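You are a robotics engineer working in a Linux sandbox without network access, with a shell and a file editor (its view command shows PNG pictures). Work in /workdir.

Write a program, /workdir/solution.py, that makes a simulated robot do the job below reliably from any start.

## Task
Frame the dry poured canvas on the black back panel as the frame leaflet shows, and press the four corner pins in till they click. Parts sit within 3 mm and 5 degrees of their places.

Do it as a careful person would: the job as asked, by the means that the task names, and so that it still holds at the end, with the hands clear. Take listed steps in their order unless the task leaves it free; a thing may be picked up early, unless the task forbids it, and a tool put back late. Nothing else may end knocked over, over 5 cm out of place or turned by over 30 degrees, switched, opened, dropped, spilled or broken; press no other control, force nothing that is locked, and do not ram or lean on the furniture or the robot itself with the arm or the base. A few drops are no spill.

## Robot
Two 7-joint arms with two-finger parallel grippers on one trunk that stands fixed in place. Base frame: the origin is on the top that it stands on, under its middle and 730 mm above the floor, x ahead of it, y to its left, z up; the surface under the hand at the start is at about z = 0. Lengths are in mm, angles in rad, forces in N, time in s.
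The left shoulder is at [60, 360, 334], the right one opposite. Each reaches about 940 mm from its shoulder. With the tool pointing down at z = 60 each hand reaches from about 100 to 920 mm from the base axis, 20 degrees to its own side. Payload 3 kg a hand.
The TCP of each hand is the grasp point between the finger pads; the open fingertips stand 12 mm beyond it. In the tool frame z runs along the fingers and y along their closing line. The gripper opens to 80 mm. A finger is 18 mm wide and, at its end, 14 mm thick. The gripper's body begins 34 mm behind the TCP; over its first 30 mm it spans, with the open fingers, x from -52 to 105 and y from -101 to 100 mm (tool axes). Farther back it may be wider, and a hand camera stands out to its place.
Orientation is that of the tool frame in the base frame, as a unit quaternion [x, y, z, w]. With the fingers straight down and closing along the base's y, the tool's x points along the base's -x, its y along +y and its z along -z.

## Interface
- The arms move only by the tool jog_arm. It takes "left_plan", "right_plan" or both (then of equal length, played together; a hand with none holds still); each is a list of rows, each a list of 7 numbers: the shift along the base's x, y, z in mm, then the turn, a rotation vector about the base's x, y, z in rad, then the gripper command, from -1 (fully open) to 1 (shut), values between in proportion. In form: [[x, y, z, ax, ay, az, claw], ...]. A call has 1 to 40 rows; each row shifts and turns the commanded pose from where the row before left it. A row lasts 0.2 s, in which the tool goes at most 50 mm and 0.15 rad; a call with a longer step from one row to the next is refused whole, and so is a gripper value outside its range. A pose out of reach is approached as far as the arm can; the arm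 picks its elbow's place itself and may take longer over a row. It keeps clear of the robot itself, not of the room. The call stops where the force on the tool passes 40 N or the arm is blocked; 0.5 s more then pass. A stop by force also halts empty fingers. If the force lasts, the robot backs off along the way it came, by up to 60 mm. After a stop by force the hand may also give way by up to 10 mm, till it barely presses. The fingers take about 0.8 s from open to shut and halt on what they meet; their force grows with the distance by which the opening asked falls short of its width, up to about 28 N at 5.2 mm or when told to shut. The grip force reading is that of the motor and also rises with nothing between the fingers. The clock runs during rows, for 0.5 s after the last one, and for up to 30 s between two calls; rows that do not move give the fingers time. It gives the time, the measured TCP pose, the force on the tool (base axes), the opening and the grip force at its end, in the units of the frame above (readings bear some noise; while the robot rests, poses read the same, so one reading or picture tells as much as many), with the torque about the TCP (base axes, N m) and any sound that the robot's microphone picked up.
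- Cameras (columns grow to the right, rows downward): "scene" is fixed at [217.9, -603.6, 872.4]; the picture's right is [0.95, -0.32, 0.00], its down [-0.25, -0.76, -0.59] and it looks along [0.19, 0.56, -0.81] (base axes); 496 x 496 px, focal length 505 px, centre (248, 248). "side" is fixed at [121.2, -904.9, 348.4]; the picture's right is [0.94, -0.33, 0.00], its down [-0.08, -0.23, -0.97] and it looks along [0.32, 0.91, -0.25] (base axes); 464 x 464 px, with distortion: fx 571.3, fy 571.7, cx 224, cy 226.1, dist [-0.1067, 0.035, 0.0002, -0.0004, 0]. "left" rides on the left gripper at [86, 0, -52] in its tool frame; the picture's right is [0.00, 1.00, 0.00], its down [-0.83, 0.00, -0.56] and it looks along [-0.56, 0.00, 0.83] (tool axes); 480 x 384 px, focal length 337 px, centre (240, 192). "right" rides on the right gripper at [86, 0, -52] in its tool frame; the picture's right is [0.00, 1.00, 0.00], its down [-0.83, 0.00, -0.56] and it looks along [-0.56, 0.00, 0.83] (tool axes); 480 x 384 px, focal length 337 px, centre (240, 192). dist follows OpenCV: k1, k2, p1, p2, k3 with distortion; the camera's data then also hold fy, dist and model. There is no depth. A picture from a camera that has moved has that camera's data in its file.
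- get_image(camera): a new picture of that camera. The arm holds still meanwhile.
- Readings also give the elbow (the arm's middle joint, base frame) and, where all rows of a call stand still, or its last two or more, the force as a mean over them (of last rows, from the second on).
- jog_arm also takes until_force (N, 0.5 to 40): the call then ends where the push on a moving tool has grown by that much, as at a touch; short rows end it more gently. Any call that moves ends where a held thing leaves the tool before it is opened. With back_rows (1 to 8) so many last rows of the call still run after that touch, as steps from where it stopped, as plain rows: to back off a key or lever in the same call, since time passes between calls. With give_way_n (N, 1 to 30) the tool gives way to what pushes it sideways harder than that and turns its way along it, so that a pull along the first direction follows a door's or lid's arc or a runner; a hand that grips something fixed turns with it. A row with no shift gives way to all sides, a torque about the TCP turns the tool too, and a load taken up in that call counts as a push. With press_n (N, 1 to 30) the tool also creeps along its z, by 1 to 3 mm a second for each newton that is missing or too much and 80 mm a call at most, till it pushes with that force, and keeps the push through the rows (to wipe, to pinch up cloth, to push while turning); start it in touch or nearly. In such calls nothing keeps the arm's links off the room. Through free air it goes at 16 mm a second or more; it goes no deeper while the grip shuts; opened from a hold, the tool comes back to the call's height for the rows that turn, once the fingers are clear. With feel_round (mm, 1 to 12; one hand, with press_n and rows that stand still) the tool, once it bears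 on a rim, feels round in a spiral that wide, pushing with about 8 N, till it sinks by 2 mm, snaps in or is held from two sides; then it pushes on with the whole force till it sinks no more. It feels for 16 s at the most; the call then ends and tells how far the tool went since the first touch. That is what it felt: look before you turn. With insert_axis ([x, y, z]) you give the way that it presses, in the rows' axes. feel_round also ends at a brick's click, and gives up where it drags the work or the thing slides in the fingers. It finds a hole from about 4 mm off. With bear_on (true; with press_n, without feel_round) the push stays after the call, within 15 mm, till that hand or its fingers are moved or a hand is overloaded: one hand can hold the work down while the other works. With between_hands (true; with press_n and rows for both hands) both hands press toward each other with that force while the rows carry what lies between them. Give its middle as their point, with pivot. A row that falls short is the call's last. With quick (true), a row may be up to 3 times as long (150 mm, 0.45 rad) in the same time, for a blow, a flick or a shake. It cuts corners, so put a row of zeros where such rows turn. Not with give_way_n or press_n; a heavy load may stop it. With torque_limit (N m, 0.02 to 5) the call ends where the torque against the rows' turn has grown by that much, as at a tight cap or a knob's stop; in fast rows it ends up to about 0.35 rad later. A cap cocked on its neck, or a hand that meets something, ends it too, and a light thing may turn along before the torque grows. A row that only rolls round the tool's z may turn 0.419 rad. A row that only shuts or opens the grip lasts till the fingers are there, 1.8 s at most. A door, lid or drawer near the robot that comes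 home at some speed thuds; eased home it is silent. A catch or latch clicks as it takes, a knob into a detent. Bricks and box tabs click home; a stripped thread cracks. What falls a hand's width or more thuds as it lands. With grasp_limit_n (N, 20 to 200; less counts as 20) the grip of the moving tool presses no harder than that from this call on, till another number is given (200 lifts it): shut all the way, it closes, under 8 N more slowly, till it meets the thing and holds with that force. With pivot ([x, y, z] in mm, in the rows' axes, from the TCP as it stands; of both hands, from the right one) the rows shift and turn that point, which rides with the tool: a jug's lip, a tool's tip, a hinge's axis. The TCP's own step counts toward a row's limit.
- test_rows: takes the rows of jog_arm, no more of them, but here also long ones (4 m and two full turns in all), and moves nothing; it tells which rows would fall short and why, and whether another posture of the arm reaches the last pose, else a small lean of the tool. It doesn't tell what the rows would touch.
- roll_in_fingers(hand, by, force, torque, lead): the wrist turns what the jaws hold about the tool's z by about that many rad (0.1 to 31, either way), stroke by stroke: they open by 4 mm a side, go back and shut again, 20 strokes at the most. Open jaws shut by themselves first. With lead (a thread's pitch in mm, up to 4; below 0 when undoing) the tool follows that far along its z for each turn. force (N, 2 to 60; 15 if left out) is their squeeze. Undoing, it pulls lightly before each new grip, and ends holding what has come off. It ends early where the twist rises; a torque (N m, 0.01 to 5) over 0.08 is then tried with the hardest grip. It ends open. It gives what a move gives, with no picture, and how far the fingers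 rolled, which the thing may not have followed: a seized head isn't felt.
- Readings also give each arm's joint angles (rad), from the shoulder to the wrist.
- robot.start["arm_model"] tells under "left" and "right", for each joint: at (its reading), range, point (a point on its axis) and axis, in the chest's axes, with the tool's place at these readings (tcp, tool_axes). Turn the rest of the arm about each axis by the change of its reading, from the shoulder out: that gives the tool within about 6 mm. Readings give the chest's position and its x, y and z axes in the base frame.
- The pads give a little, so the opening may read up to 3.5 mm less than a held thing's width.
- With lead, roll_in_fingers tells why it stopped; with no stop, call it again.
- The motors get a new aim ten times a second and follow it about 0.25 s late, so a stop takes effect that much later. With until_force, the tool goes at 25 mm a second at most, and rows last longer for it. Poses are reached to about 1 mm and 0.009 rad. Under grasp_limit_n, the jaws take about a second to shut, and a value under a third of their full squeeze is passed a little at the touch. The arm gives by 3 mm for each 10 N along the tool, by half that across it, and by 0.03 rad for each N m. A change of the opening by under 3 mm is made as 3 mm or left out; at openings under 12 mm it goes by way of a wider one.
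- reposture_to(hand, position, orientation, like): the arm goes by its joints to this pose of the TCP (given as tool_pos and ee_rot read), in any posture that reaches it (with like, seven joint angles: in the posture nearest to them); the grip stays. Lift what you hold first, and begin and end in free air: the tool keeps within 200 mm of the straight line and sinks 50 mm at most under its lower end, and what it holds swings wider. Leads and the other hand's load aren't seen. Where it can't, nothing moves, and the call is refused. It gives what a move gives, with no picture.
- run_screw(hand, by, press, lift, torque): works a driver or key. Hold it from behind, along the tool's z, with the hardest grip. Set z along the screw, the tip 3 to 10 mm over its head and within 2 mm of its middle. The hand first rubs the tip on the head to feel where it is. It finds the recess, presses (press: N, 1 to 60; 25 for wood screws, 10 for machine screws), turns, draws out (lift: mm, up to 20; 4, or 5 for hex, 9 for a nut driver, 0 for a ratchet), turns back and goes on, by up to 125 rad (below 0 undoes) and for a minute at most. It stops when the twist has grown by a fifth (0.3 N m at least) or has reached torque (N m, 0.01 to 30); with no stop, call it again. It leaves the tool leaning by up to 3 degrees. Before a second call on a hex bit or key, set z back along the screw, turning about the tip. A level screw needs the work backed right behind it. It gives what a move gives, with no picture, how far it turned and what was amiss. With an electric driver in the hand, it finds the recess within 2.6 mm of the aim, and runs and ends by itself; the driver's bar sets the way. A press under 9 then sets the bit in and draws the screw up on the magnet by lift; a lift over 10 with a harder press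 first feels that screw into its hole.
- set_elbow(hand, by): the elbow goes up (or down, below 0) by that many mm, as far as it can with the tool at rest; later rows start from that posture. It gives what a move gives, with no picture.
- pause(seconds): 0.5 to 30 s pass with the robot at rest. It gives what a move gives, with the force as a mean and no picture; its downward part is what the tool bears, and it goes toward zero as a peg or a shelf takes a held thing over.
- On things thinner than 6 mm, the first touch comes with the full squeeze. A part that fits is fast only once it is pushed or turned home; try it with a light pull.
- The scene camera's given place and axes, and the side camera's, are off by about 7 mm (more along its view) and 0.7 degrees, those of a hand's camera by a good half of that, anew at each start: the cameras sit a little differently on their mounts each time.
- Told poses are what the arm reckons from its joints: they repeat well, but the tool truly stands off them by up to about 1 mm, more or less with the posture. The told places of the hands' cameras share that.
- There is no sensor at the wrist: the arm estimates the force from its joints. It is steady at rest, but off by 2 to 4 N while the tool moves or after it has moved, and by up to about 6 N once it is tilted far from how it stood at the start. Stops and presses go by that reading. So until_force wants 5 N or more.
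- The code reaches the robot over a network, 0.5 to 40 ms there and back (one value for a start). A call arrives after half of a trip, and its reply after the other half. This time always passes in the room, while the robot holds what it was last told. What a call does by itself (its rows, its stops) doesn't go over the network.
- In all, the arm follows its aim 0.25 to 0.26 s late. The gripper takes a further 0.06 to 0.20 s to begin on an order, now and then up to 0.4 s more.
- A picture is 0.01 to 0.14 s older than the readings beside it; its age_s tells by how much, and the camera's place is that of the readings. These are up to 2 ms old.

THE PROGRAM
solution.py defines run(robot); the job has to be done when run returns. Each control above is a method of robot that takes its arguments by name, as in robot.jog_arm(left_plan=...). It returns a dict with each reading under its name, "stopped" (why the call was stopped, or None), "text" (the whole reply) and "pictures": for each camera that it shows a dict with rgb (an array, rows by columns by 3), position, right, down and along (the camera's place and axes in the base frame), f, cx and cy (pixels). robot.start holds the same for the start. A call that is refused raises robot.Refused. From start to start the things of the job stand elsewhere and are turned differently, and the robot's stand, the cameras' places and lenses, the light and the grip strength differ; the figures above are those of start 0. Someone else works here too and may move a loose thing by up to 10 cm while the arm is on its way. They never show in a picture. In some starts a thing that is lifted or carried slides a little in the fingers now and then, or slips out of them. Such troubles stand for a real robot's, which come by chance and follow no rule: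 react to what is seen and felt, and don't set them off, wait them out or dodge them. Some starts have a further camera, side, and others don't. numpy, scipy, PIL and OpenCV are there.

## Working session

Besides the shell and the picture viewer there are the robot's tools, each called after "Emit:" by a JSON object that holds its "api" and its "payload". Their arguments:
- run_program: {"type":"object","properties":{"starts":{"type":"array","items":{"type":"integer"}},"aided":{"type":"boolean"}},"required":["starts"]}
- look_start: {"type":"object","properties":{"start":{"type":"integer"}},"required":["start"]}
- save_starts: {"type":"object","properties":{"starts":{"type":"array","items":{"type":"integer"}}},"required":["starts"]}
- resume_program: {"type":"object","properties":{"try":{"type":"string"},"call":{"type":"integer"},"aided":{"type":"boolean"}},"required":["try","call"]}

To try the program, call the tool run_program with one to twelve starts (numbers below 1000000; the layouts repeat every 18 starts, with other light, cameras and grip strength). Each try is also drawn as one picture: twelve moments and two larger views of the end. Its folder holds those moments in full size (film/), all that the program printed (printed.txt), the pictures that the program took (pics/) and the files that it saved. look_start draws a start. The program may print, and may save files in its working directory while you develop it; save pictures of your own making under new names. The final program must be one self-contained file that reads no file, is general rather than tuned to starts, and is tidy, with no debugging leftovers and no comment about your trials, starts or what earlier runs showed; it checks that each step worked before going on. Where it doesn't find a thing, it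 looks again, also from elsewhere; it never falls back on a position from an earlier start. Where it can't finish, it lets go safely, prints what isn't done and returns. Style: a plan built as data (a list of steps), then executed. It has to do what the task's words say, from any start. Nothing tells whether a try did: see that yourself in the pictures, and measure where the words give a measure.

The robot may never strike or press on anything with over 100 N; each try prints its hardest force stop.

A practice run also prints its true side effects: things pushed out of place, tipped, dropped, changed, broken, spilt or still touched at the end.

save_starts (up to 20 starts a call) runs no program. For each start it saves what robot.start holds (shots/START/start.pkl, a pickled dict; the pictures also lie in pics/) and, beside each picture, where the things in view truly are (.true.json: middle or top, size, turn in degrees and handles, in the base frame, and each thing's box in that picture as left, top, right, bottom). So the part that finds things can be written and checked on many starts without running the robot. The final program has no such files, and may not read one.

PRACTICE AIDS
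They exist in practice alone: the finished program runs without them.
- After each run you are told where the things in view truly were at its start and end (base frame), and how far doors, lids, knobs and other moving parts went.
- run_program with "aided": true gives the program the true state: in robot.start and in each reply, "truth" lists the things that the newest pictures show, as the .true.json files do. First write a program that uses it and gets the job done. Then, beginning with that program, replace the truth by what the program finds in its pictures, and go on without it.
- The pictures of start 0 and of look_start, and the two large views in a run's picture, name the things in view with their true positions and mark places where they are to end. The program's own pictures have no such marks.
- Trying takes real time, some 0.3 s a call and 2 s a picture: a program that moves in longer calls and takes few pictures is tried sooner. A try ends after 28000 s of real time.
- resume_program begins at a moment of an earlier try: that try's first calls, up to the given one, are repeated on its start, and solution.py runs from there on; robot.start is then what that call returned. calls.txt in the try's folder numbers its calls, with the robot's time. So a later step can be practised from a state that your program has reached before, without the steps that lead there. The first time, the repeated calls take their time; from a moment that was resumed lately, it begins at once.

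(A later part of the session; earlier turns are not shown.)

```bash
cd /workdir && sed -n 296,322p src/i_skills.py && cat src/h_grips.py src/g_shop.py
```

```text
    whether there was a way to do that."""
    grips, relief = GRIPS[LOWER_RAIL], shop.relief(pin)
    grips = grips.square[(grips.detours == DIRECT) & (grips.square[:, 0, 3] < -35) & (grips.square[:, 2, 3] < 20)]
    widths = widths_across(LOWER_RAIL, grips)
    ends = [(rail, turn("z", a)) for rail in shop.parts if rail.shape is LOWER_RAIL and not rail.seated for a in (0, 180)]
    taking = np.array([pick_costs(shop.arms, rail.T @ spin @ grips, widths, shop.relief(rail)) for rail, spin in ends])
    for _, poses, way in strokes(shop, pin) if ends else ():
        costs = taking + np.max([hand_costs(shop.arms, T @ grips, relief) for T in poses[[0, len(poses) // 2, -1]]], 0)
        for e, a, g in zip(*np.unravel_index(np.argsort(costs, None)[:4], costs.shape)):
            (rail, spin), arm = ends[e], shop.arms[a]
            if costs[e, a, g] < 8 and all(shop.within_reach(arm, T @ grips[g]) for T in (rail.T @ spin, *poses[[0, -1]])):
                inspect(shop, arm, rail)
                take(shop, Pick(costs[e, a, g], rail, arm, spin @ grips[g], spin @ grips[g], widths[g], BY_THE_TABLE))
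                shop.go(arm, shift(z=10) @ poses[0] @ DRAWN_BACK @ spin @ inverse(arm.hold))
                look_at_load(shop, arm)
                grip = spin @ inverse(arm.hold)
                if not arm.move(*np.array([poses[0] @ DRAWN_BACK, poses[0], poses[-1]]) @ grip, speed=5, until_force=12):
                    pin.T = shift(*way) @ pin.T
                arm.move(shift(z=10) @ arm.aim @ inverse(grip) @ DRAWN_BACK @ grip, speed=5)
                look_at_load(shop, arm)
                lay_down(shop, arm)
                return True
    return False


def best_slide(shop, poses, costs, way, relief):
    """The best arm and tool pose from which to slide shut fingertips along a way, or None."""


# ---------------------------------------------------------------------------------------------
# Choosing how to take a part and how to set it down. Costs are about 1 for each thing that is
# awkward, and infinite for what cannot be done.
# ---------------------------------------------------------------------------------------------

DIRECT, BY_THE_TABLE, BY_THE_OTHER_HAND, AWKWARD = 0.0, 4.0, 8.0, 9.5
LEAST_GAP, RELEASE_GAP = 2.5, 3.5
WIDEST = 60.0
BATCH = 400


class Grips:
    """Ways to take a shape, as tool poses in its frame. Each row is a pose, the point that it
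    grips, a cost, the detour that the part then makes to its seat, and by how many degrees the
    fingers may come askew."""

    def __init__(self, shape, rows):
        rows = [row for row in rows if not inside(apply(inverse(row[0]), shape.skin), HAND_BOXES, 3).any()]
        self.square, self.detours = np.array([row[0] for row in rows]), np.array([row[3] for row in rows])
        ways = [(shift(*point) @ turn("x", skew) @ shift(*-point) @ G, k, cost + abs(skew) / 12, abs(skew))
                for k, (G, point, cost, _, most) in enumerate(rows) for skew in range(-most, most + 1, 10)]
        columns = [np.array(column) for column in zip(*ways)]
        widths = widths_across(shape, columns[0])
        self.poses, self.rows, self.costs, self.skews, self.widths = (a[widths < WIDEST] for a in (*columns, widths))


def widths_across(shape, grips, margin=2):
    """How far the fingers, wider by the margin, must be open to come to these poses on a shape."""
    x, y, z = np.moveaxis(clouds_at(np.linalg.inv(grips), shape.skin), -1, 0)
    return 2 * (abs(y) * ((abs(x) < 9 + margin) & (z < FINGERTIP))).max(1)


def tips_at(frame, lean, depth):
    """The tool pose that leans in a frame with z up, with the fingers' lowest corner so deep."""
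    corner = np.array([-9 * np.sign(lean), 0, FINGERTIP])
    return frame @ shift(z=-depth) @ turn("y", lean) @ DOWN @ shift(*-corner)


def in_own_view(points):
    """Which points of the tool's frame the hand's camera sees."""
    x, _, z = apply(turn("y", CAMERA_LEAN), points - CAMERA_PLACE).T
    return abs(x) < 0.53 * z


def bar_grips(shape, offsets, depths):
    """Across a bar, from above or from a side."""
    rows, length = [], shape.size[0]
    for roll, offset in itertools.product((0, 90, -90), sorted({s * x for x in offsets for s in BOTH})):
        points = apply(turn("x", -roll), shape.skin)
        section = points[abs(points[:, 0] - offset) < 9]
        low, high = section.min(0), section.max(0)
        top = turn("x", roll) @ shift(offset, (low[1] + high[1]) / 2, high[2])
        for depth, flip, lean in itertools.product(depths, (0, 180), (-25, -18, -10, 0, 15, 30, 40)):
            G = tips_at(top @ turn("z", flip) @ shift(5 * np.sign(lean)), lean, depth)
            ends = apply(inverse(G), [(s * length / 2, 0, 0) for s in BOTH])
            cost = (lean / 35) ** 2 + (2.5 * offset / length) ** 2 + 0.7 * (not in_own_view(ends).any())
            detour = DIRECT
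            if roll:
                leaves_room = offset * G[0, 0] > 0.22 * length and lean <= 0
                detour = BY_THE_OTHER_HAND + BY_THE_TABLE * (not leaves_room)
            rows.append((G, apply(top, (0, 0, -depth / 2)), cost + 0.5 * (depth < 12) + (depth < 6), detour, 40))
    return Grips(shape, rows)


LYING = turn("y", 83)


def pin_grips():
    """Round the head, round the shaft, or across the head's faces with the fingertips just short
    of the shaft. At a lean of 0 the fingers come from the pin's side, at 90 from beyond its head."""
    rows, head = [], 20 * UP
    for lean, flip in itertools.product((-55, -45, -35, -20, 0, 12, 24, 32, 39, 45, 52, 60, 70, 80, 90), (0, 180)):
        frame = shift(*head) @ turn("y", 90 + lean) @ turn("z", flip)
        for x, z in ((0, 6.5), (0, 9), (0, 10.5), (-3.7, 7.9), (3.7, 7.9), (-5, 9), (5, 9)):
            cost = 0.1 * abs(x) + 0.15 * (z - 6.5)
            rows.append((frame @ shift(-x, 0, -z), head, cost, DIRECT if lean > 20 and not flip else BY_THE_TABLE, 20))
    for lean, flip, along in itertools.product((-25, -15, 0, 15, 30, 40), (0, 180), (5, -3, -10, -16)):
        G = tips_at(shift(z=along) @ inverse(LYING) @ turn("z", flip), lean, 3.2 + along / 8)
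        rows.append((G, along * UP, 1 + (min(along, 0) / 11) ** 2, BY_THE_TABLE, 50))
    for lean, flip, aside in itertools.product(range(-48, 49, 12), (90, -90), (-5, 0, 5)):
        frame = shift(*head) @ turn("z", lean) @ turn("y", 90) @ turn("z", flip)
        rows.append((frame @ shift(aside, 0, -FINGERTIP - 3.6), head, 1.2 + abs(aside) / 8 + abs(lean) / 48, BY_THE_TABLE, 10))
    return Grips(PIN, rows)


GRIPS = {SPACER: bar_grips(SPACER, (0, 20, 37, 62, 69), (13, 8)), PIN: pin_grips(),
         LOWER_RAIL: bar_grips(LOWER_RAIL, (0, 24, 42, 60), (5, 7, 14)),
         UPPER_RAIL: bar_grips(UPPER_RAIL, (0, 24, 42, 60), (5, 7, 14))}

# How far above its seat a part first meets something, and from how far above it may be let go.
FIRST_MEETS = {SPACER: PEG_HEIGHT, LOWER_RAIL: PEG_HEIGHT, UPPER_RAIL: 19.0, PIN: 40.0}
MOST_DROP = {SPACER: 3.0, LOWER_RAIL: 5.0, UPPER_RAIL: 5.0, PIN: 26.0}


def alike(shape, poses):
    """The poses, and all others in which a shape fills the same room."""
    spins = np.array([turn("z", a) for a in range(0, 360, 15 if shape is PIN else 90 if shape is CANVAS else 180)])
    return (np.array(poses)[:, None] @ spins).reshape(-1, 4, 4)


def ways_in(shape, seats):
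    """The poses in which a part may be brought to the seats. A rail leans outwards about its
    underside, so that it is on its pegs before the inner finger comes down to the canvas."""
    if shape in RAILS:
        seats = [S @ shift(0, 0.4, -17) @ turn("x", lean) @ shift(z=17) for S in seats for lean in (3.5, 7, 11)]
    return alike(shape, seats)


def finger_clouds(poses, widths, gap):
    points = skin(finger_boxes(0, 2 * gap), 5)
    sides = np.repeat(BOTH, len(points) // 2)[:, None] * [0, 0.5, 0]
    return clouds_at(poses, points + np.reshape(widths, (-1, 1, 1)) * sides)


def summed(costs, *stages):
    """Adds to the costs what each stage gives for the indices of the cases that are still open."""
    costs = np.array(costs, float)
    for stage in stages:
        hopeful = np.flatnonzero(np.isfinite(costs))
        for k in range(0, len(hopeful), BATCH):
            costs[hopeful[k:k + BATCH]] += stage(hopeful[k:k + BATCH])
    return costs


def lean_costs(poses):
    return np.where(poses[:, 2, 2] < -0.25, 0.5 * (1 + poses[:, 2, 2]), np.inf)


def hand_costs(arms, poses, relief, costs=0.0):
    """Adds what it costs each arm to bring its hand to these poses, the fingers aside."""
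    costs = summed(costs + lean_costs(poses),
                   lambda k: tightness(relief, clouds_at(poses[k], HAND_SKIN), (2, 1.5), (10, 10)))
    return np.array([summed(costs, lambda k: reach_cost(arm, poses[k], relief)) for arm in arms])


def pick_costs(arms, poses, widths, relief):
    """What it costs each arm to put its fingers round a part at these tool poses."""
    def fingers(k):
        near, far = relief.headroom(finger_clouds(poses[k], widths[k], LEAST_GAP), 1, 4)
        return np.where(near < 0.7, np.inf, 0.7 * ramp(near, 2, 0.7) + ramp(far, 0.7, -2))

    return hand_costs(arms, poses, relief, summed(lean_costs(poses), fingers))


def landings(arms, shape, grips, targets, relief, most_drop):
    """For each arm, grip and target pose of a part, the cost of letting it go there; and for each
    grip and target, how far above the target the hand has to stay."""
    poses = (targets[None] @ grips[:, None]).reshape(-1, 4, 4)
    widths = np.repeat(widths_across(shape, grips), len(targets))

    def needed(k):
        return np.maximum(0.7 - relief.headroom(finger_clouds(poses[k], widths[k], RELEASE_GAP), 1)[0],
                          4 - relief.headroom(clouds_at(poses[k], HAND_SKIN), 3)[0]).clip(0)

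    drops = summed(np.where(np.isfinite(lean_costs(poses)), 0, np.inf), needed)
    poses[:, 2, 3] += np.minimum(drops, most_drop)
    costs = hand_costs(arms, poses, relief, np.where(drops > most_drop, np.inf, (drops / most_drop) ** 2))
    return costs.reshape(len(arms), len(grips), -1), drops.reshape(len(grips), -1)


Pick = collections.namedtuple("Pick", "cost part arm grip square width detour")


def picks_for(arms, part, seats, relief, most=np.inf):
    """Yields different ways to take a part that is to go to one of the seats, cheapest first."""
    grips, spins = GRIPS[part.shape], np.eye(4)[None]
    if part.shape is PIN:
        spins = alike(PIN, spins) if part.T[2, 2] > 0.9 else np.array([turn("z", a) for a in (0, -10, 10)])
    poses = (spins[:, None] @ grips.poses).reshape(-1, 4, 4)
    rows, widths, skews, own_costs = (np.tile(a, len(spins)) for a in (grips.rows, grips.widths, grips.skews, grips.costs))
    if any(math.dist(S[:3, 3], part.place) < 12 for S in seats):
        own_costs = np.where(skews, np.inf, own_costs)
    detours = np.maximum(grips.detours[rows], BY_THE_TABLE * ((skews > 10) | (not len(seats))))
    least = own_costs + detours
    order = np.argsort(least)[:(least < most).sum()]
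    costs, detours = np.full((len(arms), len(poses)), np.inf), np.tile(detours, (len(arms), 1))
    hands, spent = clouds_at(poses, np.array([(0, 0, -150), (100, 0, -60)])), np.zeros(costs.shape, bool)
    seating = {}
    for first in range(0, len(order), BATCH):
        batch, rest = order[first:first + BATCH], order[first + BATCH:]
        costs[:, batch] = pick_costs(arms, part.T @ poses[batch], widths[batch], relief) + own_costs[batch]
        direct = batch[np.isfinite(costs[:, batch].min(0)) & (detours[0, batch] == DIRECT)]
        new = sorted(set(rows[direct]) - set(seating))
        if new:
            onward, _ = landings(arms, part.shape, grips.square[new], ways_in(part.shape, seats), relief, MOST_DROP[part.shape])
            seating.update(zip(new, np.minimum(onward.min(2), BY_THE_TABLE).T))
        for k in direct:
            detours[:, k] = seating[rows[k]]
        costs[:, batch] += detours[:, batch]
        costs[spent] = np.inf
        while costs.min() < least[rest].min(initial=most):
            a, k = np.unravel_index(costs.argmin(), costs.shape)
            square = spins[k // len(grips.rows)] @ grips.square[rows[k]]
            yield Pick(costs[a, k], part, arms[a], poses[k], square, widths[k], detours[a, k])
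            spent[a] |= abs(hands - hands[k]).max((1, 2)) < 15
            costs[spent] = np.inf


def pick_cost(arms, part, seats, relief, most):
    """The cost of the best way to take a part, or the most that matters."""
    return next((pick.cost for pick in picks_for(arms, part, seats, relief, most)), most)


# ---------------------------------------------------------------------------------------------
# The workshop: the arms, what is known of the bench, and looking about.
# ---------------------------------------------------------------------------------------------

class Shop:
    def __init__(self, robot):
        self.robot, self.readings = robot, dict(robot.start)
        self.arms = [Arm(robot, self.readings, name, side) for name, side in (("right", -1), ("left", 1))]
        self.right, self.left = self.arms
        self.bench, self.backdrop, self.scenery, self.parts, self.lost = None, [], [], [], []
        self.odds = {shape: 0.02 + 0.1 * inside(SPOTS, BOARD.boxes, 40) for shape in SEATS}
        self.ground = Relief([box((0, 750), (-750, 800), (0, 120)), box((480, 750), (-750, 800), (0, 270))])

    def furnish(self, leaflet_boxes):
        """Builds the relief of all that stays where it is."""
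        columns = [b for arm in self.arms for b in placed(shift(*arm.chain.shoulder[:2]), COLUMN)]
        self.backdrop = leaflet_boxes + columns + MAST + placed(self.bench, LAUNDRY)
        self.scenery = self.backdrop + placed(self.bench, FIXTURES + PEG_BOXES)
        self.ground = Relief(self.scenery + placed(self.bench, WALLS))

    def boxes(self, *but):
        """The boxes of the parts that no hand holds, but for some."""
        skipped = [*but, *(arm.load for arm in self.arms)]
        return [b for part in self.parts if part not in skipped for b in part.boxes]

    def loose(self, *shapes):
        return [part for part in self.parts if part.shape in shapes and not part.seated]

    def relief(self, *but):
        return Relief(self.boxes(*but), self.ground)

    def other(self, arm):
        return self.left if arm is self.right else self.right

    def room_for(self, arm):
        """The relief that an arm has to keep clear of, with the other one if that is at work."""
        return Relief([] if self.other(arm).parked else self.other(arm).boxes, self.relief())

    def go(self, arm, goal):
        self.make_way(arm)
        self.travel(arm, goal)

    def make_way(self, arm):
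        if not self.other(arm).load:
            self.park(self.other(arm))

    def travel(self, arm, goal):
        arm.goal, refused = goal, []
        if not arm.load and arm.gap < arm.opening - 2:
            arm.set_gap(arm.gap)
        for _ in range(4):
            for T, angles in route(arm, goal, self.room_for(arm), refused):
                try:
                    arm.pass_to(T, angles)
                except Blocked:
                    refused.append(T[:3, 3])
                    break
            else:
                return
        raise Trouble(f"the {arm.name} arm finds no way")

    def within_reach(self, arm, goal):
        """Whether a hand can be taken to a pose, the other one being out of the way."""
        self.make_way(arm)
        return arm.reaches(goal)

    def park(self, arm):
        if not arm.parked:
            self.travel(arm, arm.rest)

    def look(self, arm, T):
        self.go(arm, T)
        return arm.look()

    def nearer_arm(self, place):
        return min(self.arms, key=lambda arm: np.linalg.norm(place - arm.chain.shoulder))

    def arm_at_work(self):
        return max(self.arms, key=lambda arm: math.dist(arm.aim[:3, 3], arm.rest[:3, 3]))

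    def forget(self, part):
        """Gives a part up as lost. It is likely to be near, unless others were lost at that place."""
        doubts = sum(math.dist(part.place, place) < 30 for place in self.lost)
        away = np.linalg.norm(apply(self.bench, SPOTS)[:, :2] - part.place[:2], axis=1)
        self.odds[part.shape] += 0.3 ** doubts * np.exp(-(away / 130) ** 2)
        self.parts.remove(part)
        self.lost.append(part.place)

    def free_seats(self, shape):
        """The seats for a shape that no part has taken. A pin's seat goes by the rail that it is in."""
        seats = self.bench @ np.array(SEATS[shape])
        for rail in self.parts:
            if shape is PIN and rail.shape is UPPER_RAIL and rail.seated:
                for hole in apply(rail.T, [(-90, 0, 0), (90, 0, 0)]):
                    nearest = np.linalg.norm(seats[:, :3, 3] - hole, axis=1).argmin()
                    seats[nearest, :2, 3] += 0.7 * (hole - seats[nearest, :3, 3])[:2]
        taken = [part.place for part in self.parts if part.shape is shape and part.seated]
        return [S for S in seats if all(math.dist(S[:3, 3], place) > 20 for place in taken)]

    def relief_before(self, shape, *but):
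        """The relief as it will be when the parts that go in before this shape are in their seats."""
        earlier = list(itertools.takewhile(lambda other: other is not shape, SEATS))
        seated = [b for other in earlier for S in SEATS[other] for b in placed(self.bench @ S, other.boxes)]
        return Relief(seated, self.relief(*but, *self.loose(*earlier)))

    def missing(self, shapes):
        return sum(len(SEATS[shape]) for shape in shapes) - sum(part.shape in shapes for part in self.parts)

    def sight_parts(self, views):
        """Adds whatever the views show of the parts that are missing."""
        for lookalikes in LOOKALIKES:
            shapes = [shape for shape in lookalikes if self.missing([shape])]
            if shapes and views:
                for score, part in sighted(shapes, self.missing(shapes), views, self.bench, self.backdrop, self.relief(), self.parts):
                    if score > SURE and self.missing([part.shape]):
                        self.parts.append(part)


SURE, LIKELY = 0.62, 0.45
LOOKALIKES = [[CANVAS], RAILS, [SPACER], [PIN]]
OVERVIEWS = [(330, 20), (330, -160), (330, 180), (440, 0)]
PANEL_VIEWS = [(50, 20), (0, -5), (0, 34), (-100, 10)]


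def glance(shop, arm, place, distance, yaw, pitch):
    """A picture of a place in the bench's frame, from as near to this side as the arm gets with ease."""
    changes = np.array(list(itertools.product((0, 30, 60), (0, -20, 20), (0, -12, 12))))
    poses = np.array([looking_at(apply(shop.bench @ shift(x), place), distance, yaw + a, pitch + b) for x, a, b in changes])
    (costs,) = hand_costs([arm], poses, shop.ground, (abs(changes) / (30, 20, 12)).sum(1))
    return shop.look(arm, poses[costs.argmin()])


def survey(shop):
    """Finds the panel, the leaflet and the loose parts, and how the hands' cameras are mounted."""
    for arm in shop.arms:
        arm.lens = Lens()
    for x, y in OVERVIEWS:
        overview = shop.look(shop.right, looking_at((x, y, 0), 440, 0, CAMERA_LEAN))
        shop.bench = find_panel(overview)
        if shop.bench is not None:
            break
    else:
        raise Trouble("the back panel is not in sight")
    shop.furnish(placed(shop.bench, BEYOND_BOARD))
    of_panel, of_leaflet, of_board = [], [], [overview]
    for arm in shop.arms:
        of_panel += [glance(shop, arm, PANEL_TOP * UP, 240, yaw * arm.side, pitch) for yaw, pitch in PANEL_VIEWS]
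        of_leaflet.append(shop.look(arm, tool_pose(apply(shop.bench, (40, 70 * arm.side, 320)))))
        of_board += [glance(shop, arm, (0, y * arm.side, 0), 345, -90 * arm.side, 34) for y in (100, 230, 355)]
    bench, agreement = calibrate(of_panel, shop.bench)
    if agreement < 0.4:
        raise Trouble("the pictures of the back panel do not agree")
    shop.bench = fit(BOARD, bench, of_board, (0, 0, 0, 0, 0, 1), placed(bench, PANEL.boxes))[1]
    leaflet = find_leaflet(of_leaflet, shop.bench)
    shop.furnish(placed(shop.bench, BEYOND_BOARD) if leaflet is None else placed(leaflet, LEAFLET.boxes))
    shop.sight_parts(of_board + of_leaflet)
```

```bash
cd /workdir && cat src/c_model.py src/e_arm.py src/f_room.py
```

```text
# ---------------------------------------------------------------------------------------------
# The kit, the bench and the gripper. A part's frame lies in its middle. The bench's frame lies
# on the table under the middle of the back panel, with the pin holder towards -y.
# ---------------------------------------------------------------------------------------------

BOARD_TOP, PANEL_TOP, CANVAS_TOP, FRAME_TOP = 12.0, 21.0, 54.0, 55.0
PEG_HEIGHT = 9.0
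BOTH = (-1, 1)


def make_spacer():
    spacer = Shape("spacer", [box((-74, 74), (-10, 10), (-12.5, 3.5)),
                              box((-49, 49), (-10, 10), (3.5, 12.5))], white)
    half = [(74, -12.5), (74, 3.5), (49, 3.5), (49, 9.5), (46, 12.5)]
    return spacer.add_prism(half + [(-x, z) for x, z in half[::-1]], 9.7)


def make_rail(name, side):
    """A rail whose tongues are its lower half (side -1) or its upper half (side 1)."""
    rail = Shape(name, [box((-100, 100), (-10, 10), (0, 17 * side)),
                        box((-79.5, 79.5), (-10, 10), (0, -17 * side))], brown)
    half = [(79.5, -17 * side), (79.5, 0), (100, 0), (100, 17 * side)][::side]
    rail.rings = [(np.array([90.0 * s, 0, max(0, 17 * side)]), 3.6, 1) for s in BOTH]
    return rail.add_prism(half + [(-x, z) for x, z in half[::-1]], 10)


TIP, HEAD = -24.5 * UP, 20 * UP


def make_pin():
    pin = Shape("pin", [box((-7.5, 7.5), (-7.5, 7.5), (15.5, 24.5)), box((-3, 3), (-3, 3), (-24.5, 15.5))],
                brass, long_axis=2, rounding=2.3)
    pin.lathes = [(np.zeros(3), [(0, -24.5), (1.5, -24.5), (3, -21.5), (3, 15.5), (7.4, 15.5), (7.4, 23.3),
                                 (6.2, 24.5), (0, 24.5)])]
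    pin.core = np.array([(0, 0, z) for z in range(-20, 15, 3)]
                        + [(x, y, 20) for x, y in lattice((3.5, 3.5), 3.5)], float)
    pin.skin = np.concatenate([r * circle(12)[0] + z * UP for r, z in
                               [(7.5, 24), (7.5, 15.5), (1.5, -24.5), *((3, z) for z in range(-21, 15, 4))]])
    return pin


def make_canvas():
    """The canvas, whose rounded edges make it look a little smaller than it is."""
    canvas = Shape("canvas", [box((-75, 75), (-75, 75), (-8.5, 8.5))], painted, rounding=3.2)
    return canvas.add_blocks([box((-74.7, 74.7), (-74.7, 74.7), (-8, 5.7))])


PEGS = [(a * x, b * y) for x, y in ((40, 30), (90, 40), (40, 90)) for a in BOTH for b in BOTH]
CORNERS = [(90 * a, 90 * b) for a in BOTH for b in BOTH]


def make_slab():
    slab = [box((-100, 100), (-100, 100), (BOARD_TOP, PANEL_TOP))]
    return Shape("back panel", slab).add_blocks(slab)


def make_panel():
    panel = make_slab()
    peg = [(0, 0), (3.8, 0), (3.8, 6), (2.7, 9), (0, 9)]
    panel.lathes = [(np.array([x, y, PANEL_TOP]), peg) for x, y in PEGS]
    panel.rings = [(np.array([x, y, PANEL_TOP]), 3.5, 1) for x, y in CORNERS]
    return panel


LEAN = turn("y", -60)


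def make_leaflet():
    """The leaning sheet with its three darkest drawings, in a frame at the middle of its foot."""
    leaflet = Shape("leaflet", [box((6, 308), (-210, 210), (-6, -0.5), LEAN),
                                box((152, 200), (-210, 210), (0, 265))], black, long_axis=1)
    drawings = [[(28, -196.5), (117.5, -196.5), (117.5, -106.5), (28, -106.5)],
                [(189.5, 195), (225, 161.5), (204, 105), (168, 138)],
                [(76.5, -7), (110, -41), (91, -96), (81, -96), (46, -62.5), (67, -7)]]
    drawings = [apply(LEAN, np.c_[corners, np.zeros(len(corners))]) for corners in drawings]
    for corners in drawings:
        for start, end in zip(corners, np.roll(corners, -1, 0)):
            leaflet.add_edge(start, end - start, LEAN[:3, 2], LEAN[:3, 2], 5)
    leaflet.core = np.concatenate([c + share * (c.mean(0) - c) for c in drawings for share in (0.15, 0.6)])
    return leaflet


SPACER, PIN, CANVAS, LEAFLET = make_spacer(), make_pin(), make_canvas(), make_leaflet()
SLAB, PANEL = make_slab(), make_panel()
RAILS = LOWER_RAIL, UPPER_RAIL = make_rail("lower rail", -1), make_rail("upper rail", 1)

HOLDER = box((-87.5, 87.5), (-168, -147.6), (BOARD_TOP, 55))
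BOARD = Shape("board", [box((-145, 145), (-380, 380), (0, BOARD_TOP)), HOLDER])
BOARD.add_blocks(BOARD.boxes, 8)
STOPS = [box((-40, 40), (100.2, 110.4), (BOARD_TOP, 19), turn("z", a)) for a in (0, 90, 180, 270)]
RESTS = [box((-14, 134), (y - 5, y + 5), (BOARD_TOP, 42)) for y in (-245, -314)]
FIXTURES = BOARD.boxes + PANEL.boxes + STOPS + RESTS
PEG_BOXES = [box((x - 4, x + 4), (y - 4, y + 4), (PANEL_TOP, 30)) for x, y in PEGS]
SOCKETS = [shift(x, -158, 39.5) for x in (-75, -25, 25, 75)] + [shift(x, y, 48) for x, y in CORNERS]
LAUNDRY = [box((-129, 101), (-610, -420), (0, 43)), box((-132, 182), (398, 642), (0, 51)),
           box((-95, 145), (430, 625), (0, 70)), box((-95, 145), (490, 625), (0, 120))]
WALLS = [box((-500, 600), (645, 900), (0, 2000)), box((392, 700), (-1000, 900), (0, 2000))]
BEYOND_BOARD = [box((0, 308), (-500, 500), (-6, 0), shift(150) @ LEAN), box((300, 450), (-500, 500), (0, 265))]

# The robot's own stand: the mast in the base frame, and an arm's column from under its shoulder.
MAST = [box((-22, 22), (-22, 22), (0, 900)), box((-110, 76), (-32, 28), (0, 110)), box((-50, 50), (-50, 50), (0, 45))]
COLUMN = [box((-63, 63), (-26, 26), (0, 400), turn("z", a)) for a in range(0, 180, 45)]
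COLUMN += [box((-150, 0), (-95, 95), (0, 20)), box((-150, 0), (-68, 68), (0, 130))]
# Round a column's foot, a ball of this radius and height has to stay free.
BALL_RADIUS, BALL_HEIGHT = 100.0, 80.0

# Where the leaflet puts each kind of part, in the bench's frame.
SEATS = {
    SPACER: [shift(40 * s, 0, 33.5) @ turn("z", 90) for s in BOTH],
    CANVAS: [shift(0, 0, 45.5)],
    LOWER_RAIL: [turn("z", a) @ shift(0, -90, 38) for a in (90, 270)],
    UPPER_RAIL: [turn("z", a) @ shift(0, -90, 38) for a in (0, 180)],
    PIN: [shift(x, y, 39.5) for x, y in CORNERS],
}

DOWN = turn("y", 180)
FINGERTIP, FULL_OPENING = 12.0, 80.0
CAMERA_PLACE, CAMERA_LEAN = np.array([86.0, 0, -52]), 34.2
HAND_BOXES = [box((-23, 23), (-104, 104), (-60, -31)), box((-34, 34), (-104, 104), (-110, -60)),
              box((-56, -31), (-20, 20), (-86, -42)),
              box((-17, 17), (-17, 17), (-15, 15), shift(89.7, 0, -65.8) @ turn("y", 52)),
              box((25, 85), (-10, 10), (-98, -68)), box((-47, 47), (-47, 47), (-275, -108)),
              box((0, 75), (0, 75), (-150, -105))]


def finger_boxes(inside, outside):
    """The room that the fingers pass through between two openings."""
    return [b for s in BOTH for b in (
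        box((-9, 9), (s * inside / 2, s * (outside / 2 + 14)), (-6, FINGERTIP)),
        box((-10.5, 10.5), (s * (inside / 2 + 3), s * (outside / 2 + 20)), (-14, -6)),
        box((-10.5, 10.5), (s * (inside / 2 + 6), s * (outside / 2 + 26)), (-34, -14)))]


def finger_blinds(T, opening):
    """What the fingers hide from their hand's camera."""
    return [box((-12, 12), (s * (opening / 2 - 1), s * (opening / 2 + 28)), (-40, 14), T) for s in BOTH]


# ---------------------------------------------------------------------------------------------
# The arms.
# ---------------------------------------------------------------------------------------------

class Trouble(Exception):
    """Something did not go as planned."""


class Blocked(Trouble):
    """An arm cannot go the way that it was told to."""


class Stuck(Exception):
    """There is no use in trying again."""


class Chain:
    """An arm's joints: where a posture puts them, and which upright posture gives a tool pose."""

    def __init__(self, model, chest):
        self.points, self.axes = np.array(model["point"]) + chest, unit(np.array(model["axis"]))
        self.at, self.sense = np.array(model["at"]), model["axis"][0][2]
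        self.low, self.high = np.array(model["range"]).T + [[0.09], [-0.09]]
        self.tool = pose(np.array(model["tool_axes"]).T, np.add(model["tcp"], chest))
        self.shoulder = self.points[0]

    def forward(self, angles):
        """The tool's poses, the joints' points and their axes for many postures."""
        R, place = np.tile(np.eye(3), (len(angles), 1, 1)), np.zeros((len(angles), 3))
        points, axes = [], []
        for point, axis, angle in zip(self.points, self.axes, (angles - self.at).T[..., None, None]):
            points.append(R @ point + place)
            axes.append(R @ axis)
            K = np.cross(np.eye(3), axis)
            R = R @ (np.eye(3) + np.sin(angle) * K + (1 - np.cos(angle)) * (K @ K))
            place = points[-1] - R @ point
        return poses_of(R, place) @ self.tool, np.stack(points, 1), np.stack(axes, 1)

    def upright_guesses(self, poses):
        away = poses[:, :3, 3] - 200 * poses[:, :3, 2] - self.shoulder
        angles = np.tile([0, 0.3, 0, 2.2, 0, 0.7, 0], (len(poses), 1))
        angles[:, 0] = self.sense * np.arctan2(away[:, 1], away[:, 0])
        middle = (self.low[6] + self.high[6]) / 2
        roll = angles[:, 0] - self.sense * tool_yaws(poses)
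        angles[:, 6] = middle + np.radians(wrapped(np.degrees(roll - middle)))
        return angles

    def solve(self, poses, like=None):
        """Postures for many tool poses, with the elbow up or like a given one, and which of them
        reach their pose."""
        angles = self.upright_guesses(poses) if like is None else like + np.zeros((len(poses), 7))
        first, keep = angles.copy(), np.array([0, 0, 25.0, 0, 0, 0, 0])
        for _ in range(24):
            tools, points, axes = self.forward(angles)
            spin = Rotation.from_matrix(poses[:, :3, :3] @ tools[:, :3, :3].transpose(0, 2, 1)).as_rotvec()
            error = np.c_[poses[:, :3, 3] - tools[:, :3, 3], 200 * spin]
            slopes = np.concatenate([np.cross(axes, tools[:, None, :3, 3] - points), 200 * axes], 2)
            excess = angles - np.clip(angles, self.low, self.high)
            bound = 1e6 * (excess != 0)
            normal = slopes @ slopes.transpose(0, 2, 1) + (bound + keep + 30)[:, None] * np.eye(7)
            pull = slopes @ error[..., None] - (bound * excess + keep * (angles - first))[..., None]
            step = np.linalg.solve(normal, pull)[..., 0]
            angles += step / np.maximum(abs(step).max(1, keepdims=True) / 0.35, 1)
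        plain = abs(angles - first)[:, [2, 4]] < np.c_[np.full(len(poses), 0.4), 0.7 + 2 * angles[:, 5].clip(0, 0.7)]
        return angles, plain.all(1) & (abs(error).max(1) < 0.7) & (abs(excess).max(1) < 0.01)


def poses_of(rotations, places):
    T = np.tile(np.eye(4), (len(rotations), 1, 1))
    T[:, :3, :3], T[:, :3, 3] = rotations, places
    return T


def tool_yaws(poses):
    """How far tool poses are turned about the vertical once their lean is taken out (rad)."""
    along = poses[:, :3, 2]
    lean = unit(np.cross(-UP, along)) * np.arccos(np.clip(-along[:, 2:], -1, 1))
    back = -Rotation.from_rotvec(-lean).apply(np.array(poses[:, :3, 0]))
    return np.arctan2(back[:, 1], back[:, 0])


def tool_pose(place, yaw=0.0, pitch=0.0):
    """At yaw 0 the camera is on the robot's side of the fingers; pitch leans the hand off it."""
    return shift(*place) @ turn("z", yaw) @ turn("y", pitch) @ DOWN


def looking_at(target, distance, yaw, pitch):
    """The tool pose that has the target in the middle of its camera's picture."""
    T = tool_pose(target, yaw, pitch)
    return T @ shift(*-CAMERA_PLACE - distance * turn("y", -CAMERA_LEAN)[:3, 2])


class Arm:
    """One arm with its gripper and camera. Aim is the pose it was last told to hold, goal the one it
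    last travelled to, and shunned are the goals at which something went wrong."""

    def __init__(self, robot, readings, name, side):
        self.robot, self.readings, self.name, self.side = robot, readings, name, side
        self.chain = Chain(readings["arm_model"][name], np.array(readings["chest position"]))
        self.rest = tool_pose((480, 400 * side, 600))
        self.lens, self.aim, self.gap = Lens(), self.T, FULL_OPENING
        self.load, self.hold = None, None
        self.goal, self.shunned = self.aim, []

    def reading(self, key):
        return np.array(self.readings[f"{self.name}_{key}"], float)

    @property
    def T(self):
        return pose(Rotation.from_quat(self.reading("ee_rot")).as_matrix(), self.reading("tool_pos"))

    @property
    def opening(self):
        return float(self.reading("gripper_width"))

    @property
    def boxes(self):
        """The room that the arm and its hand take up."""
        _, (points,), (axes,) = self.chain.forward(self.reading("joint angles")[None])
        shoulder, elbow, wrist = points[[1, 3, 4]]
        links = [beam(shoulder, elbow, 65), beam(elbow, wrist, 70), beam(*wrist + 55 * np.outer(BOTH, axes[5]), 58)]
        return links + placed(self.T, HAND_BOXES + finger_boxes(self.opening, self.opening))

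    @property
    def parked(self):
        return np.linalg.norm(step_between(self.aim, self.rest)) < 10

    def look(self):
        picture = self.robot.get_image(camera=self.name)["pictures"][self.name]
        return View(picture, self.lens, finger_blinds(self.T, self.opening))

    def move(self, *poses, speed=35, **options):
        return drive({self: poses}, speed, **options)

    def touch(self, goal, force, speed=2):
        """Moves towards the goal till something pushes back. Tells whether something did."""
        return self.move(goal, speed=speed, until_force=force)

    def set_gap(self, gap):
        self.gap = gap
        self.move(*[self.aim] * 3, exact=False)

    def verdict(self, *poses):
        """What the robot says of going through these poses."""
        return self.robot.test_rows(**{f"{self.name}_plan": rows_through({self: poses}, 150, 0.6)[self]})["text"]

    def reaches(self, goal):
        """Whether the robot has a posture for this pose."""
        text = self.verdict(goal)
        return "fall short" not in text or "another posture" in text

    def swing(self, poses, angles):
        """Goes by its joints to the last of the poses, in the posture nearest to these angles, or
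        else through all of them by rows."""
        place, rotation = poses[-1][:3, 3], Rotation.from_matrix(poses[-1][:3, :3])
        try:
            reply = self.robot.reposture_to(hand=self.name, position=place.tolist(), like=angles.tolist(),
                                            orientation=rotation.as_quat().tolist())
        except self.robot.Refused:
            poses = poses[::-2][::-1]
            if "fall short" in self.verdict(*poses):
                raise Blocked(f"the {self.name} arm finds no way") from None
            self.move(*poses, speed=15)
            return
        self.readings.update(reply)
        self.aim = self.T
        if reply["stopped"]:
            raise Trouble(f"the {self.name} arm stopped short ({reply['stopped']})")

    def pass_to(self, goal, angles):
        """Goes to a pose and its posture: by rows if it is close by, else in swings of the joints."""
        postures = postures_between(self.reading("joint angles"), angles)
        change = abs(angles - postures[0])
        if math.dist(goal[:3, 3], self.aim[:3, 3]) > 55 or change.max() > 0.5:
            poses = np.concatenate([self.chain.forward(postures[:-1])[0], [goal]])
            stops = np.linspace(0, len(poses) - 1, 2 + int(change[:6].max() / 0.9)).astype(int)
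            for i, k in zip(stops, stops[1:]):
                self.swing(poses[i + 1:k + 1], postures[k])
        self.move(goal, speed=15 if self.load else 35)


def postures_between(first, last):
    return np.linspace(first, last, 5 + int(abs(last - first).max() / 0.08))


MOST_ROWS = 40


def rows_through(paths, speed, spin=0.13):
    """Rows that take each arm through its poses, in step, at so many mm and rad a row."""
    rows, last = {arm: [] for arm in paths}, [arm.aim for arm in paths]
    for poses in zip(*paths.values()):
        steps = np.array([step_between(A, B) for A, B in zip(last, poses)])
        count = int((np.linalg.norm(steps.reshape(-1, 2, 3), axis=2) / (speed, spin)).max()) + 1
        for arm, step in zip(paths, steps):
            rows[arm] += [[*(step / count).tolist(), 1 - 2 * arm.gap / FULL_OPENING]] * count
        last = poses
    return rows


def as_far_as(start, rows, place):
    """The pose on the way of some rows that is nearest to a place."""
    steps = np.repeat(np.array(rows)[:, :6] / 10, 10, 0)
    return min(itertools.accumulate(steps, stepped, initial=start), key=lambda T: math.dist(T[:3, 3], place))


def drive(paths, speed, exact=True, **options):
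    """Takes one arm or both through their poses. Tells whether a touch that was asked for ended
    the move; any other stop is trouble, and so is falling short of an exact move."""
    rows, first = rows_through(paths, speed, min(0.13, 0.01 * max(speed, 1.5))), next(iter(paths))
    for k in range(0, len(rows[first]), MOST_ROWS):
        try:
            reply = first.robot.jog_arm(**{f"{arm.name}_plan": rows[arm][k:k + MOST_ROWS] for arm in paths}, **options)
        except first.robot.Refused as refusal:
            raise Trouble(f"a move was refused ({refusal})") from refusal
        first.readings.update(reply)
        if reply["stopped"]:
            break
    touched = "as much as was asked" in (reply["stopped"] or "")
    misses = {arm: step_between(poses[-1], arm.T) for arm, poses in paths.items()}
    short = exact and any(np.linalg.norm(miss[:3]) > 8 or np.linalg.norm(miss[3:]) > 0.08 for miss in misses.values())
    for arm, miss in misses.items():
        if touched:
            arm.aim = as_far_as(arm.aim, rows[arm], arm.T[:3, 3])
        elif reply["stopped"] or short or "press_n" in options:
            arm.aim = arm.T
        else:
            free = not options and np.linalg.norm(miss[:3]) < 1.5 and arm.gap > 0
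            arm.aim = stepped(paths[arm][-1], 0.2 * free * miss)
    if not touched and (reply["stopped"] or short):
        why = reply["stopped"] or "out of reach"
        raise (Trouble if reply["stopped"] and "blocked" not in why else Blocked)(f"the {first.name} arm stopped short ({why})")
    return touched


# ---------------------------------------------------------------------------------------------
# Keeping clear of things.
# ---------------------------------------------------------------------------------------------

class Relief:
    """The height of whatever stands on the table, on a grid of 1 mm."""

    CORNER, CELLS = np.array([-100, -750]), np.array([850, 1550])

    def __init__(self, boxes, under=None):
        self.heights = under.heights.copy() if under else np.zeros(self.CELLS, np.float32)
        self.wider = {0: self.heights}
        for B, half in boxes:
            reach = abs(B[:2, :3]) @ half
            (x0, y0), (x1, y1) = self.cells(B[:2, 3] - reach), self.cells(B[:2, 3] + reach) + 1
            x, y = np.ogrid[x0:x1, y0:y1]
            x, y = x + (self.CORNER[0] - B[0, 3]), y + (self.CORNER[1] - B[1, 3])
            top, bottom = np.inf, -np.inf
            for (a, b, c), h in zip(B[:3, :3].T, half):
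                c = math.copysign(max(abs(c), 1e-6), c)
                middle = -(a * x + b * y) / c
                top, bottom = np.minimum(top, middle + h / abs(c)), np.maximum(bottom, middle - h / abs(c))
            window = self.heights[x0:x1, y0:y1]
            window[:] = np.maximum(window, np.where(top >= bottom, top + B[2, 3], 0))

    def cells(self, points):
        return np.clip(np.rint(points[..., :2] - self.CORNER), 0, self.CELLS - 1).astype(np.intp)

    def widened(self, margin):
        """The heights with everything made wider by the margin (below 0: narrower)."""
        if margin not in self.wider:
            step = min(margin, 4)
            disc = np.hypot(*np.ogrid[-abs(step):abs(step) + 1, -abs(step):abs(step) + 1]) <= abs(step) + 0.3
            spread = cv2.dilate if margin > 0 else cv2.erode
            self.wider[margin] = spread(self.widened(margin - step), disc.astype(np.uint8))
        return self.wider[margin]

    def under(self, points, margin=0):
        return self.widened(margin)[tuple(np.moveaxis(self.cells(points), -1, 0))]

    def headroom(self, clouds, *margins):
        """How far each cloud of points stays above everything, widened by each of the margins."""
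        cells = self.cells(clouds)
        cells = cells[..., 0] * self.CELLS[1] + cells[..., 1]
        return [(clouds[..., 2] - self.widened(margin).ravel()[cells]).min(-1) for margin in margins]


def clouds_at(poses, points):
    return points @ poses[:, :3, :3].transpose(0, 2, 1) + poses[:, None, :3, 3]


HAND_SKIN = skin(HAND_BOXES, 14)
OPEN_HAND_SKIN, SLIM_HAND_SKIN = (np.concatenate([HAND_SKIN, skin(finger_boxes(0, gap), 12)]) for gap in (FULL_OPENING, 45))
UNDERSIDE = np.concatenate([[-UP], circle(8)[0], unit(circle(8)[0] - UP)])


def link_clouds(chain, angles):
    """Points under the wrist and the forearm in many postures."""
    _, points, axes = chain.forward(angles)
    wrist, forearm, across = points[:, 4], points[:, 3] - points[:, 4], axes[:, 5]
    centres = [wrist + 60 * s * across for s in (-1, 0, 1)] + [wrist + k * forearm for k in (0.5, 0.8, 1)]
    centres += [wrist + 0.25 * forearm + 45 * s * across for s in BOTH]
    return (np.stack(centres, 1)[:, :, None] + 58 * UNDERSIDE).reshape(len(angles), -1, 3)


def tightness(relief, clouds, least, comfortable):
    """What it costs to be so near to things, given two (sideways, downward) margins in mm."""
    near, far = relief.headroom(clouds, least[0], comfortable[0])
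    return np.where(near < least[1], np.inf, ramp(near, comfortable[1], least[1]) + ramp(far, least[1], -2))


def off_columns(clouds, arm, sides=BOTH):
    """How far clouds of points stay out of the room that has to be free round an arm's own column
    (side 1) and the other one (side -1), and over the table under it."""
    away = np.min([np.linalg.norm(clouds[..., :2] - arm.chain.shoulder[:2] * (1, s), axis=2) for s in sides], 0)
    return (away - np.where(clouds[..., 2] < 2 * BALL_HEIGHT + 5, BALL_RADIUS - 3, 75)).min(1)


def posture_cost(arm, poses, angles, relief):
    """What it costs the arm to hold these poses in these postures; infinite where its links touch."""
    slack = np.minimum(angles - arm.chain.low, arm.chain.high - angles)[:, [3, 5, 6]].min(1)
    links, hand = link_clouds(arm.chain, angles), clouds_at(poses, HAND_SKIN[::3])
    away = np.minimum(off_columns(hand, arm), off_columns(links, arm, [-1]))
    cost = ramp(slack, 0.15, 0) + 1.5 * ramp(away, 28, 0) + tightness(relief, links, (4, 4), (20, 20))
    cost += 2 * ramp(angles[:, 3], 1.2, 0.5) + ramp(-arm.side * poses[:, 1, 3], 0, 500)
    cost += ramp(abs(angles[:, 5]), 0.3, 0.05) + 3 * ramp(np.linalg.norm(links[..., :2], axis=2).min(1), 120, 50)
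    mishaps = sum((abs(poses - T)[:, :3, :3].max((1, 2)) < 0.3) * (abs(poses - T)[:, :2, 3].max(1) < 30)
                  for T in arm.shunned)
    return np.where(away > 0, cost + 1.5 * mishaps ** 2, np.inf)


def reach_cost(arm, poses, relief):
    """The cost of the upright postures for these poses. A folded arm must still be able to lift."""
    angles, reached = arm.chain.solve(poses)
    folded = np.flatnonzero(reached & (angles[:, 3] > 2.75))
    if len(folded):
        reached[folded] = arm.chain.solve(shift(z=50) @ poses[folded], angles[folded])[1]
    return np.where(reached, posture_cost(arm, poses, angles, relief), np.inf)


# A hand leaves a pose and comes to one by way of a rung: a pose so much farther out, farther to the
# arm's own side and higher up.
RUNGS = np.array([(0, 0, 0), (0, 0, 25), (0, 0, 50), (60, 0, 10), (50, 0, 50), (0, 0, 80), (40, 0, 80),
                  (110, 0, 80), (0, 0, 120), (60, 0, 120), (150, 0, 120), (0, 0, 170), (70, 0, 170),
                  (180, 0, 170), (0, 0, 230), (80, 0, 230), (200, 0, 230), (0, 0, 300), (100, 0, 300),
                  (0, 120, 120), (0, 250, 230)])


def room_along(arm, postures, relief, *margins):
    """How far a hand with its load, and how far the arm's links stay above everything, for each of
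    the margins and postures."""
    tools = arm.chain.forward(postures)[0]
    hand = np.array(relief.headroom(clouds_at(tools, OPEN_HAND_SKIN if arm.gap > 45 else SLIM_HAND_SKIN), *margins))
    if arm.load:
        load = clouds_at(tools @ arm.hold, arm.load.shape.skin)
        hand = np.minimum(np.minimum(hand, relief.headroom(load, *margins)), off_columns(load, arm) - 5)
    return np.array([hand, relief.headroom(link_clouds(arm.chain, postures), *margins)])


def ladder(arm, T, angles, relief, refused):
    """The rungs that lead clear of a pose, as (cost, pose, posture)."""
    poses = np.array([shift(x, y * arm.side, z) @ T for x, y, z in RUNGS])
    postures, reached = arm.chain.solve(poses, angles)
    postures[0], reached[0] = angles, True
    costs = RUNGS.sum(1) / 100 + np.minimum(posture_cost(arm, poses, postures, relief), 5)
    costs += 2 * ramp(postures[:, 3], 2.6, 2.9) * ramp(postures[:, 1], -0.2, -0.7)
    costs += sum(6 * (np.linalg.norm(poses[:, :3, 3] - place, axis=1) < 35) for place in refused)
    for k in np.flatnonzero(reached):
        rooms = room_along(arm, postures_between(angles, postures[k]), relief, 2)[:, 0]
        if (rooms.min(1) > np.minimum(rooms[:, 0], 8) - 2).all():
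            yield costs[k], poses[k], postures[k]


def route(arm, goal, relief, refused):
    """The corners of the way to a goal as (pose, posture), not near the refused places if possible.
    An elbow that is too near to something already may move out of there."""
    first, last = arm.reading("joint angles"), arm.chain.solve(goal[None])[0][0]
    pairs = itertools.product(ladder(arm, arm.aim, first, relief, refused), ladder(arm, goal, last, relief, refused))
    least, corners = np.inf, None
    for start, end in sorted(pairs, key=lambda pair: pair[0][0] + pair[1][0]):
        if start[0] + end[0] >= least:
            break
        hand, links = room_along(arm, postures_between(start[2], end[2]), relief, 2, 12)
        links[:, np.logical_and.accumulate(links[0] <= 0)] = 1
        near, far = np.minimum(hand, links).min(1)
        cost = start[0] + end[0] + 6 * ramp(far, 18, 0) + 6 * ramp(near, 18, 0)
        if near > 0 and cost < least:
            least, corners = cost, [rung[1:] for rung, T in ((start, arm.aim), (end, goal)) if (rung[1] != T).any()]
    if corners is None:
        raise Trouble(f"the {arm.name} arm has no clear way")
    return corners + [(goal, last)]
```

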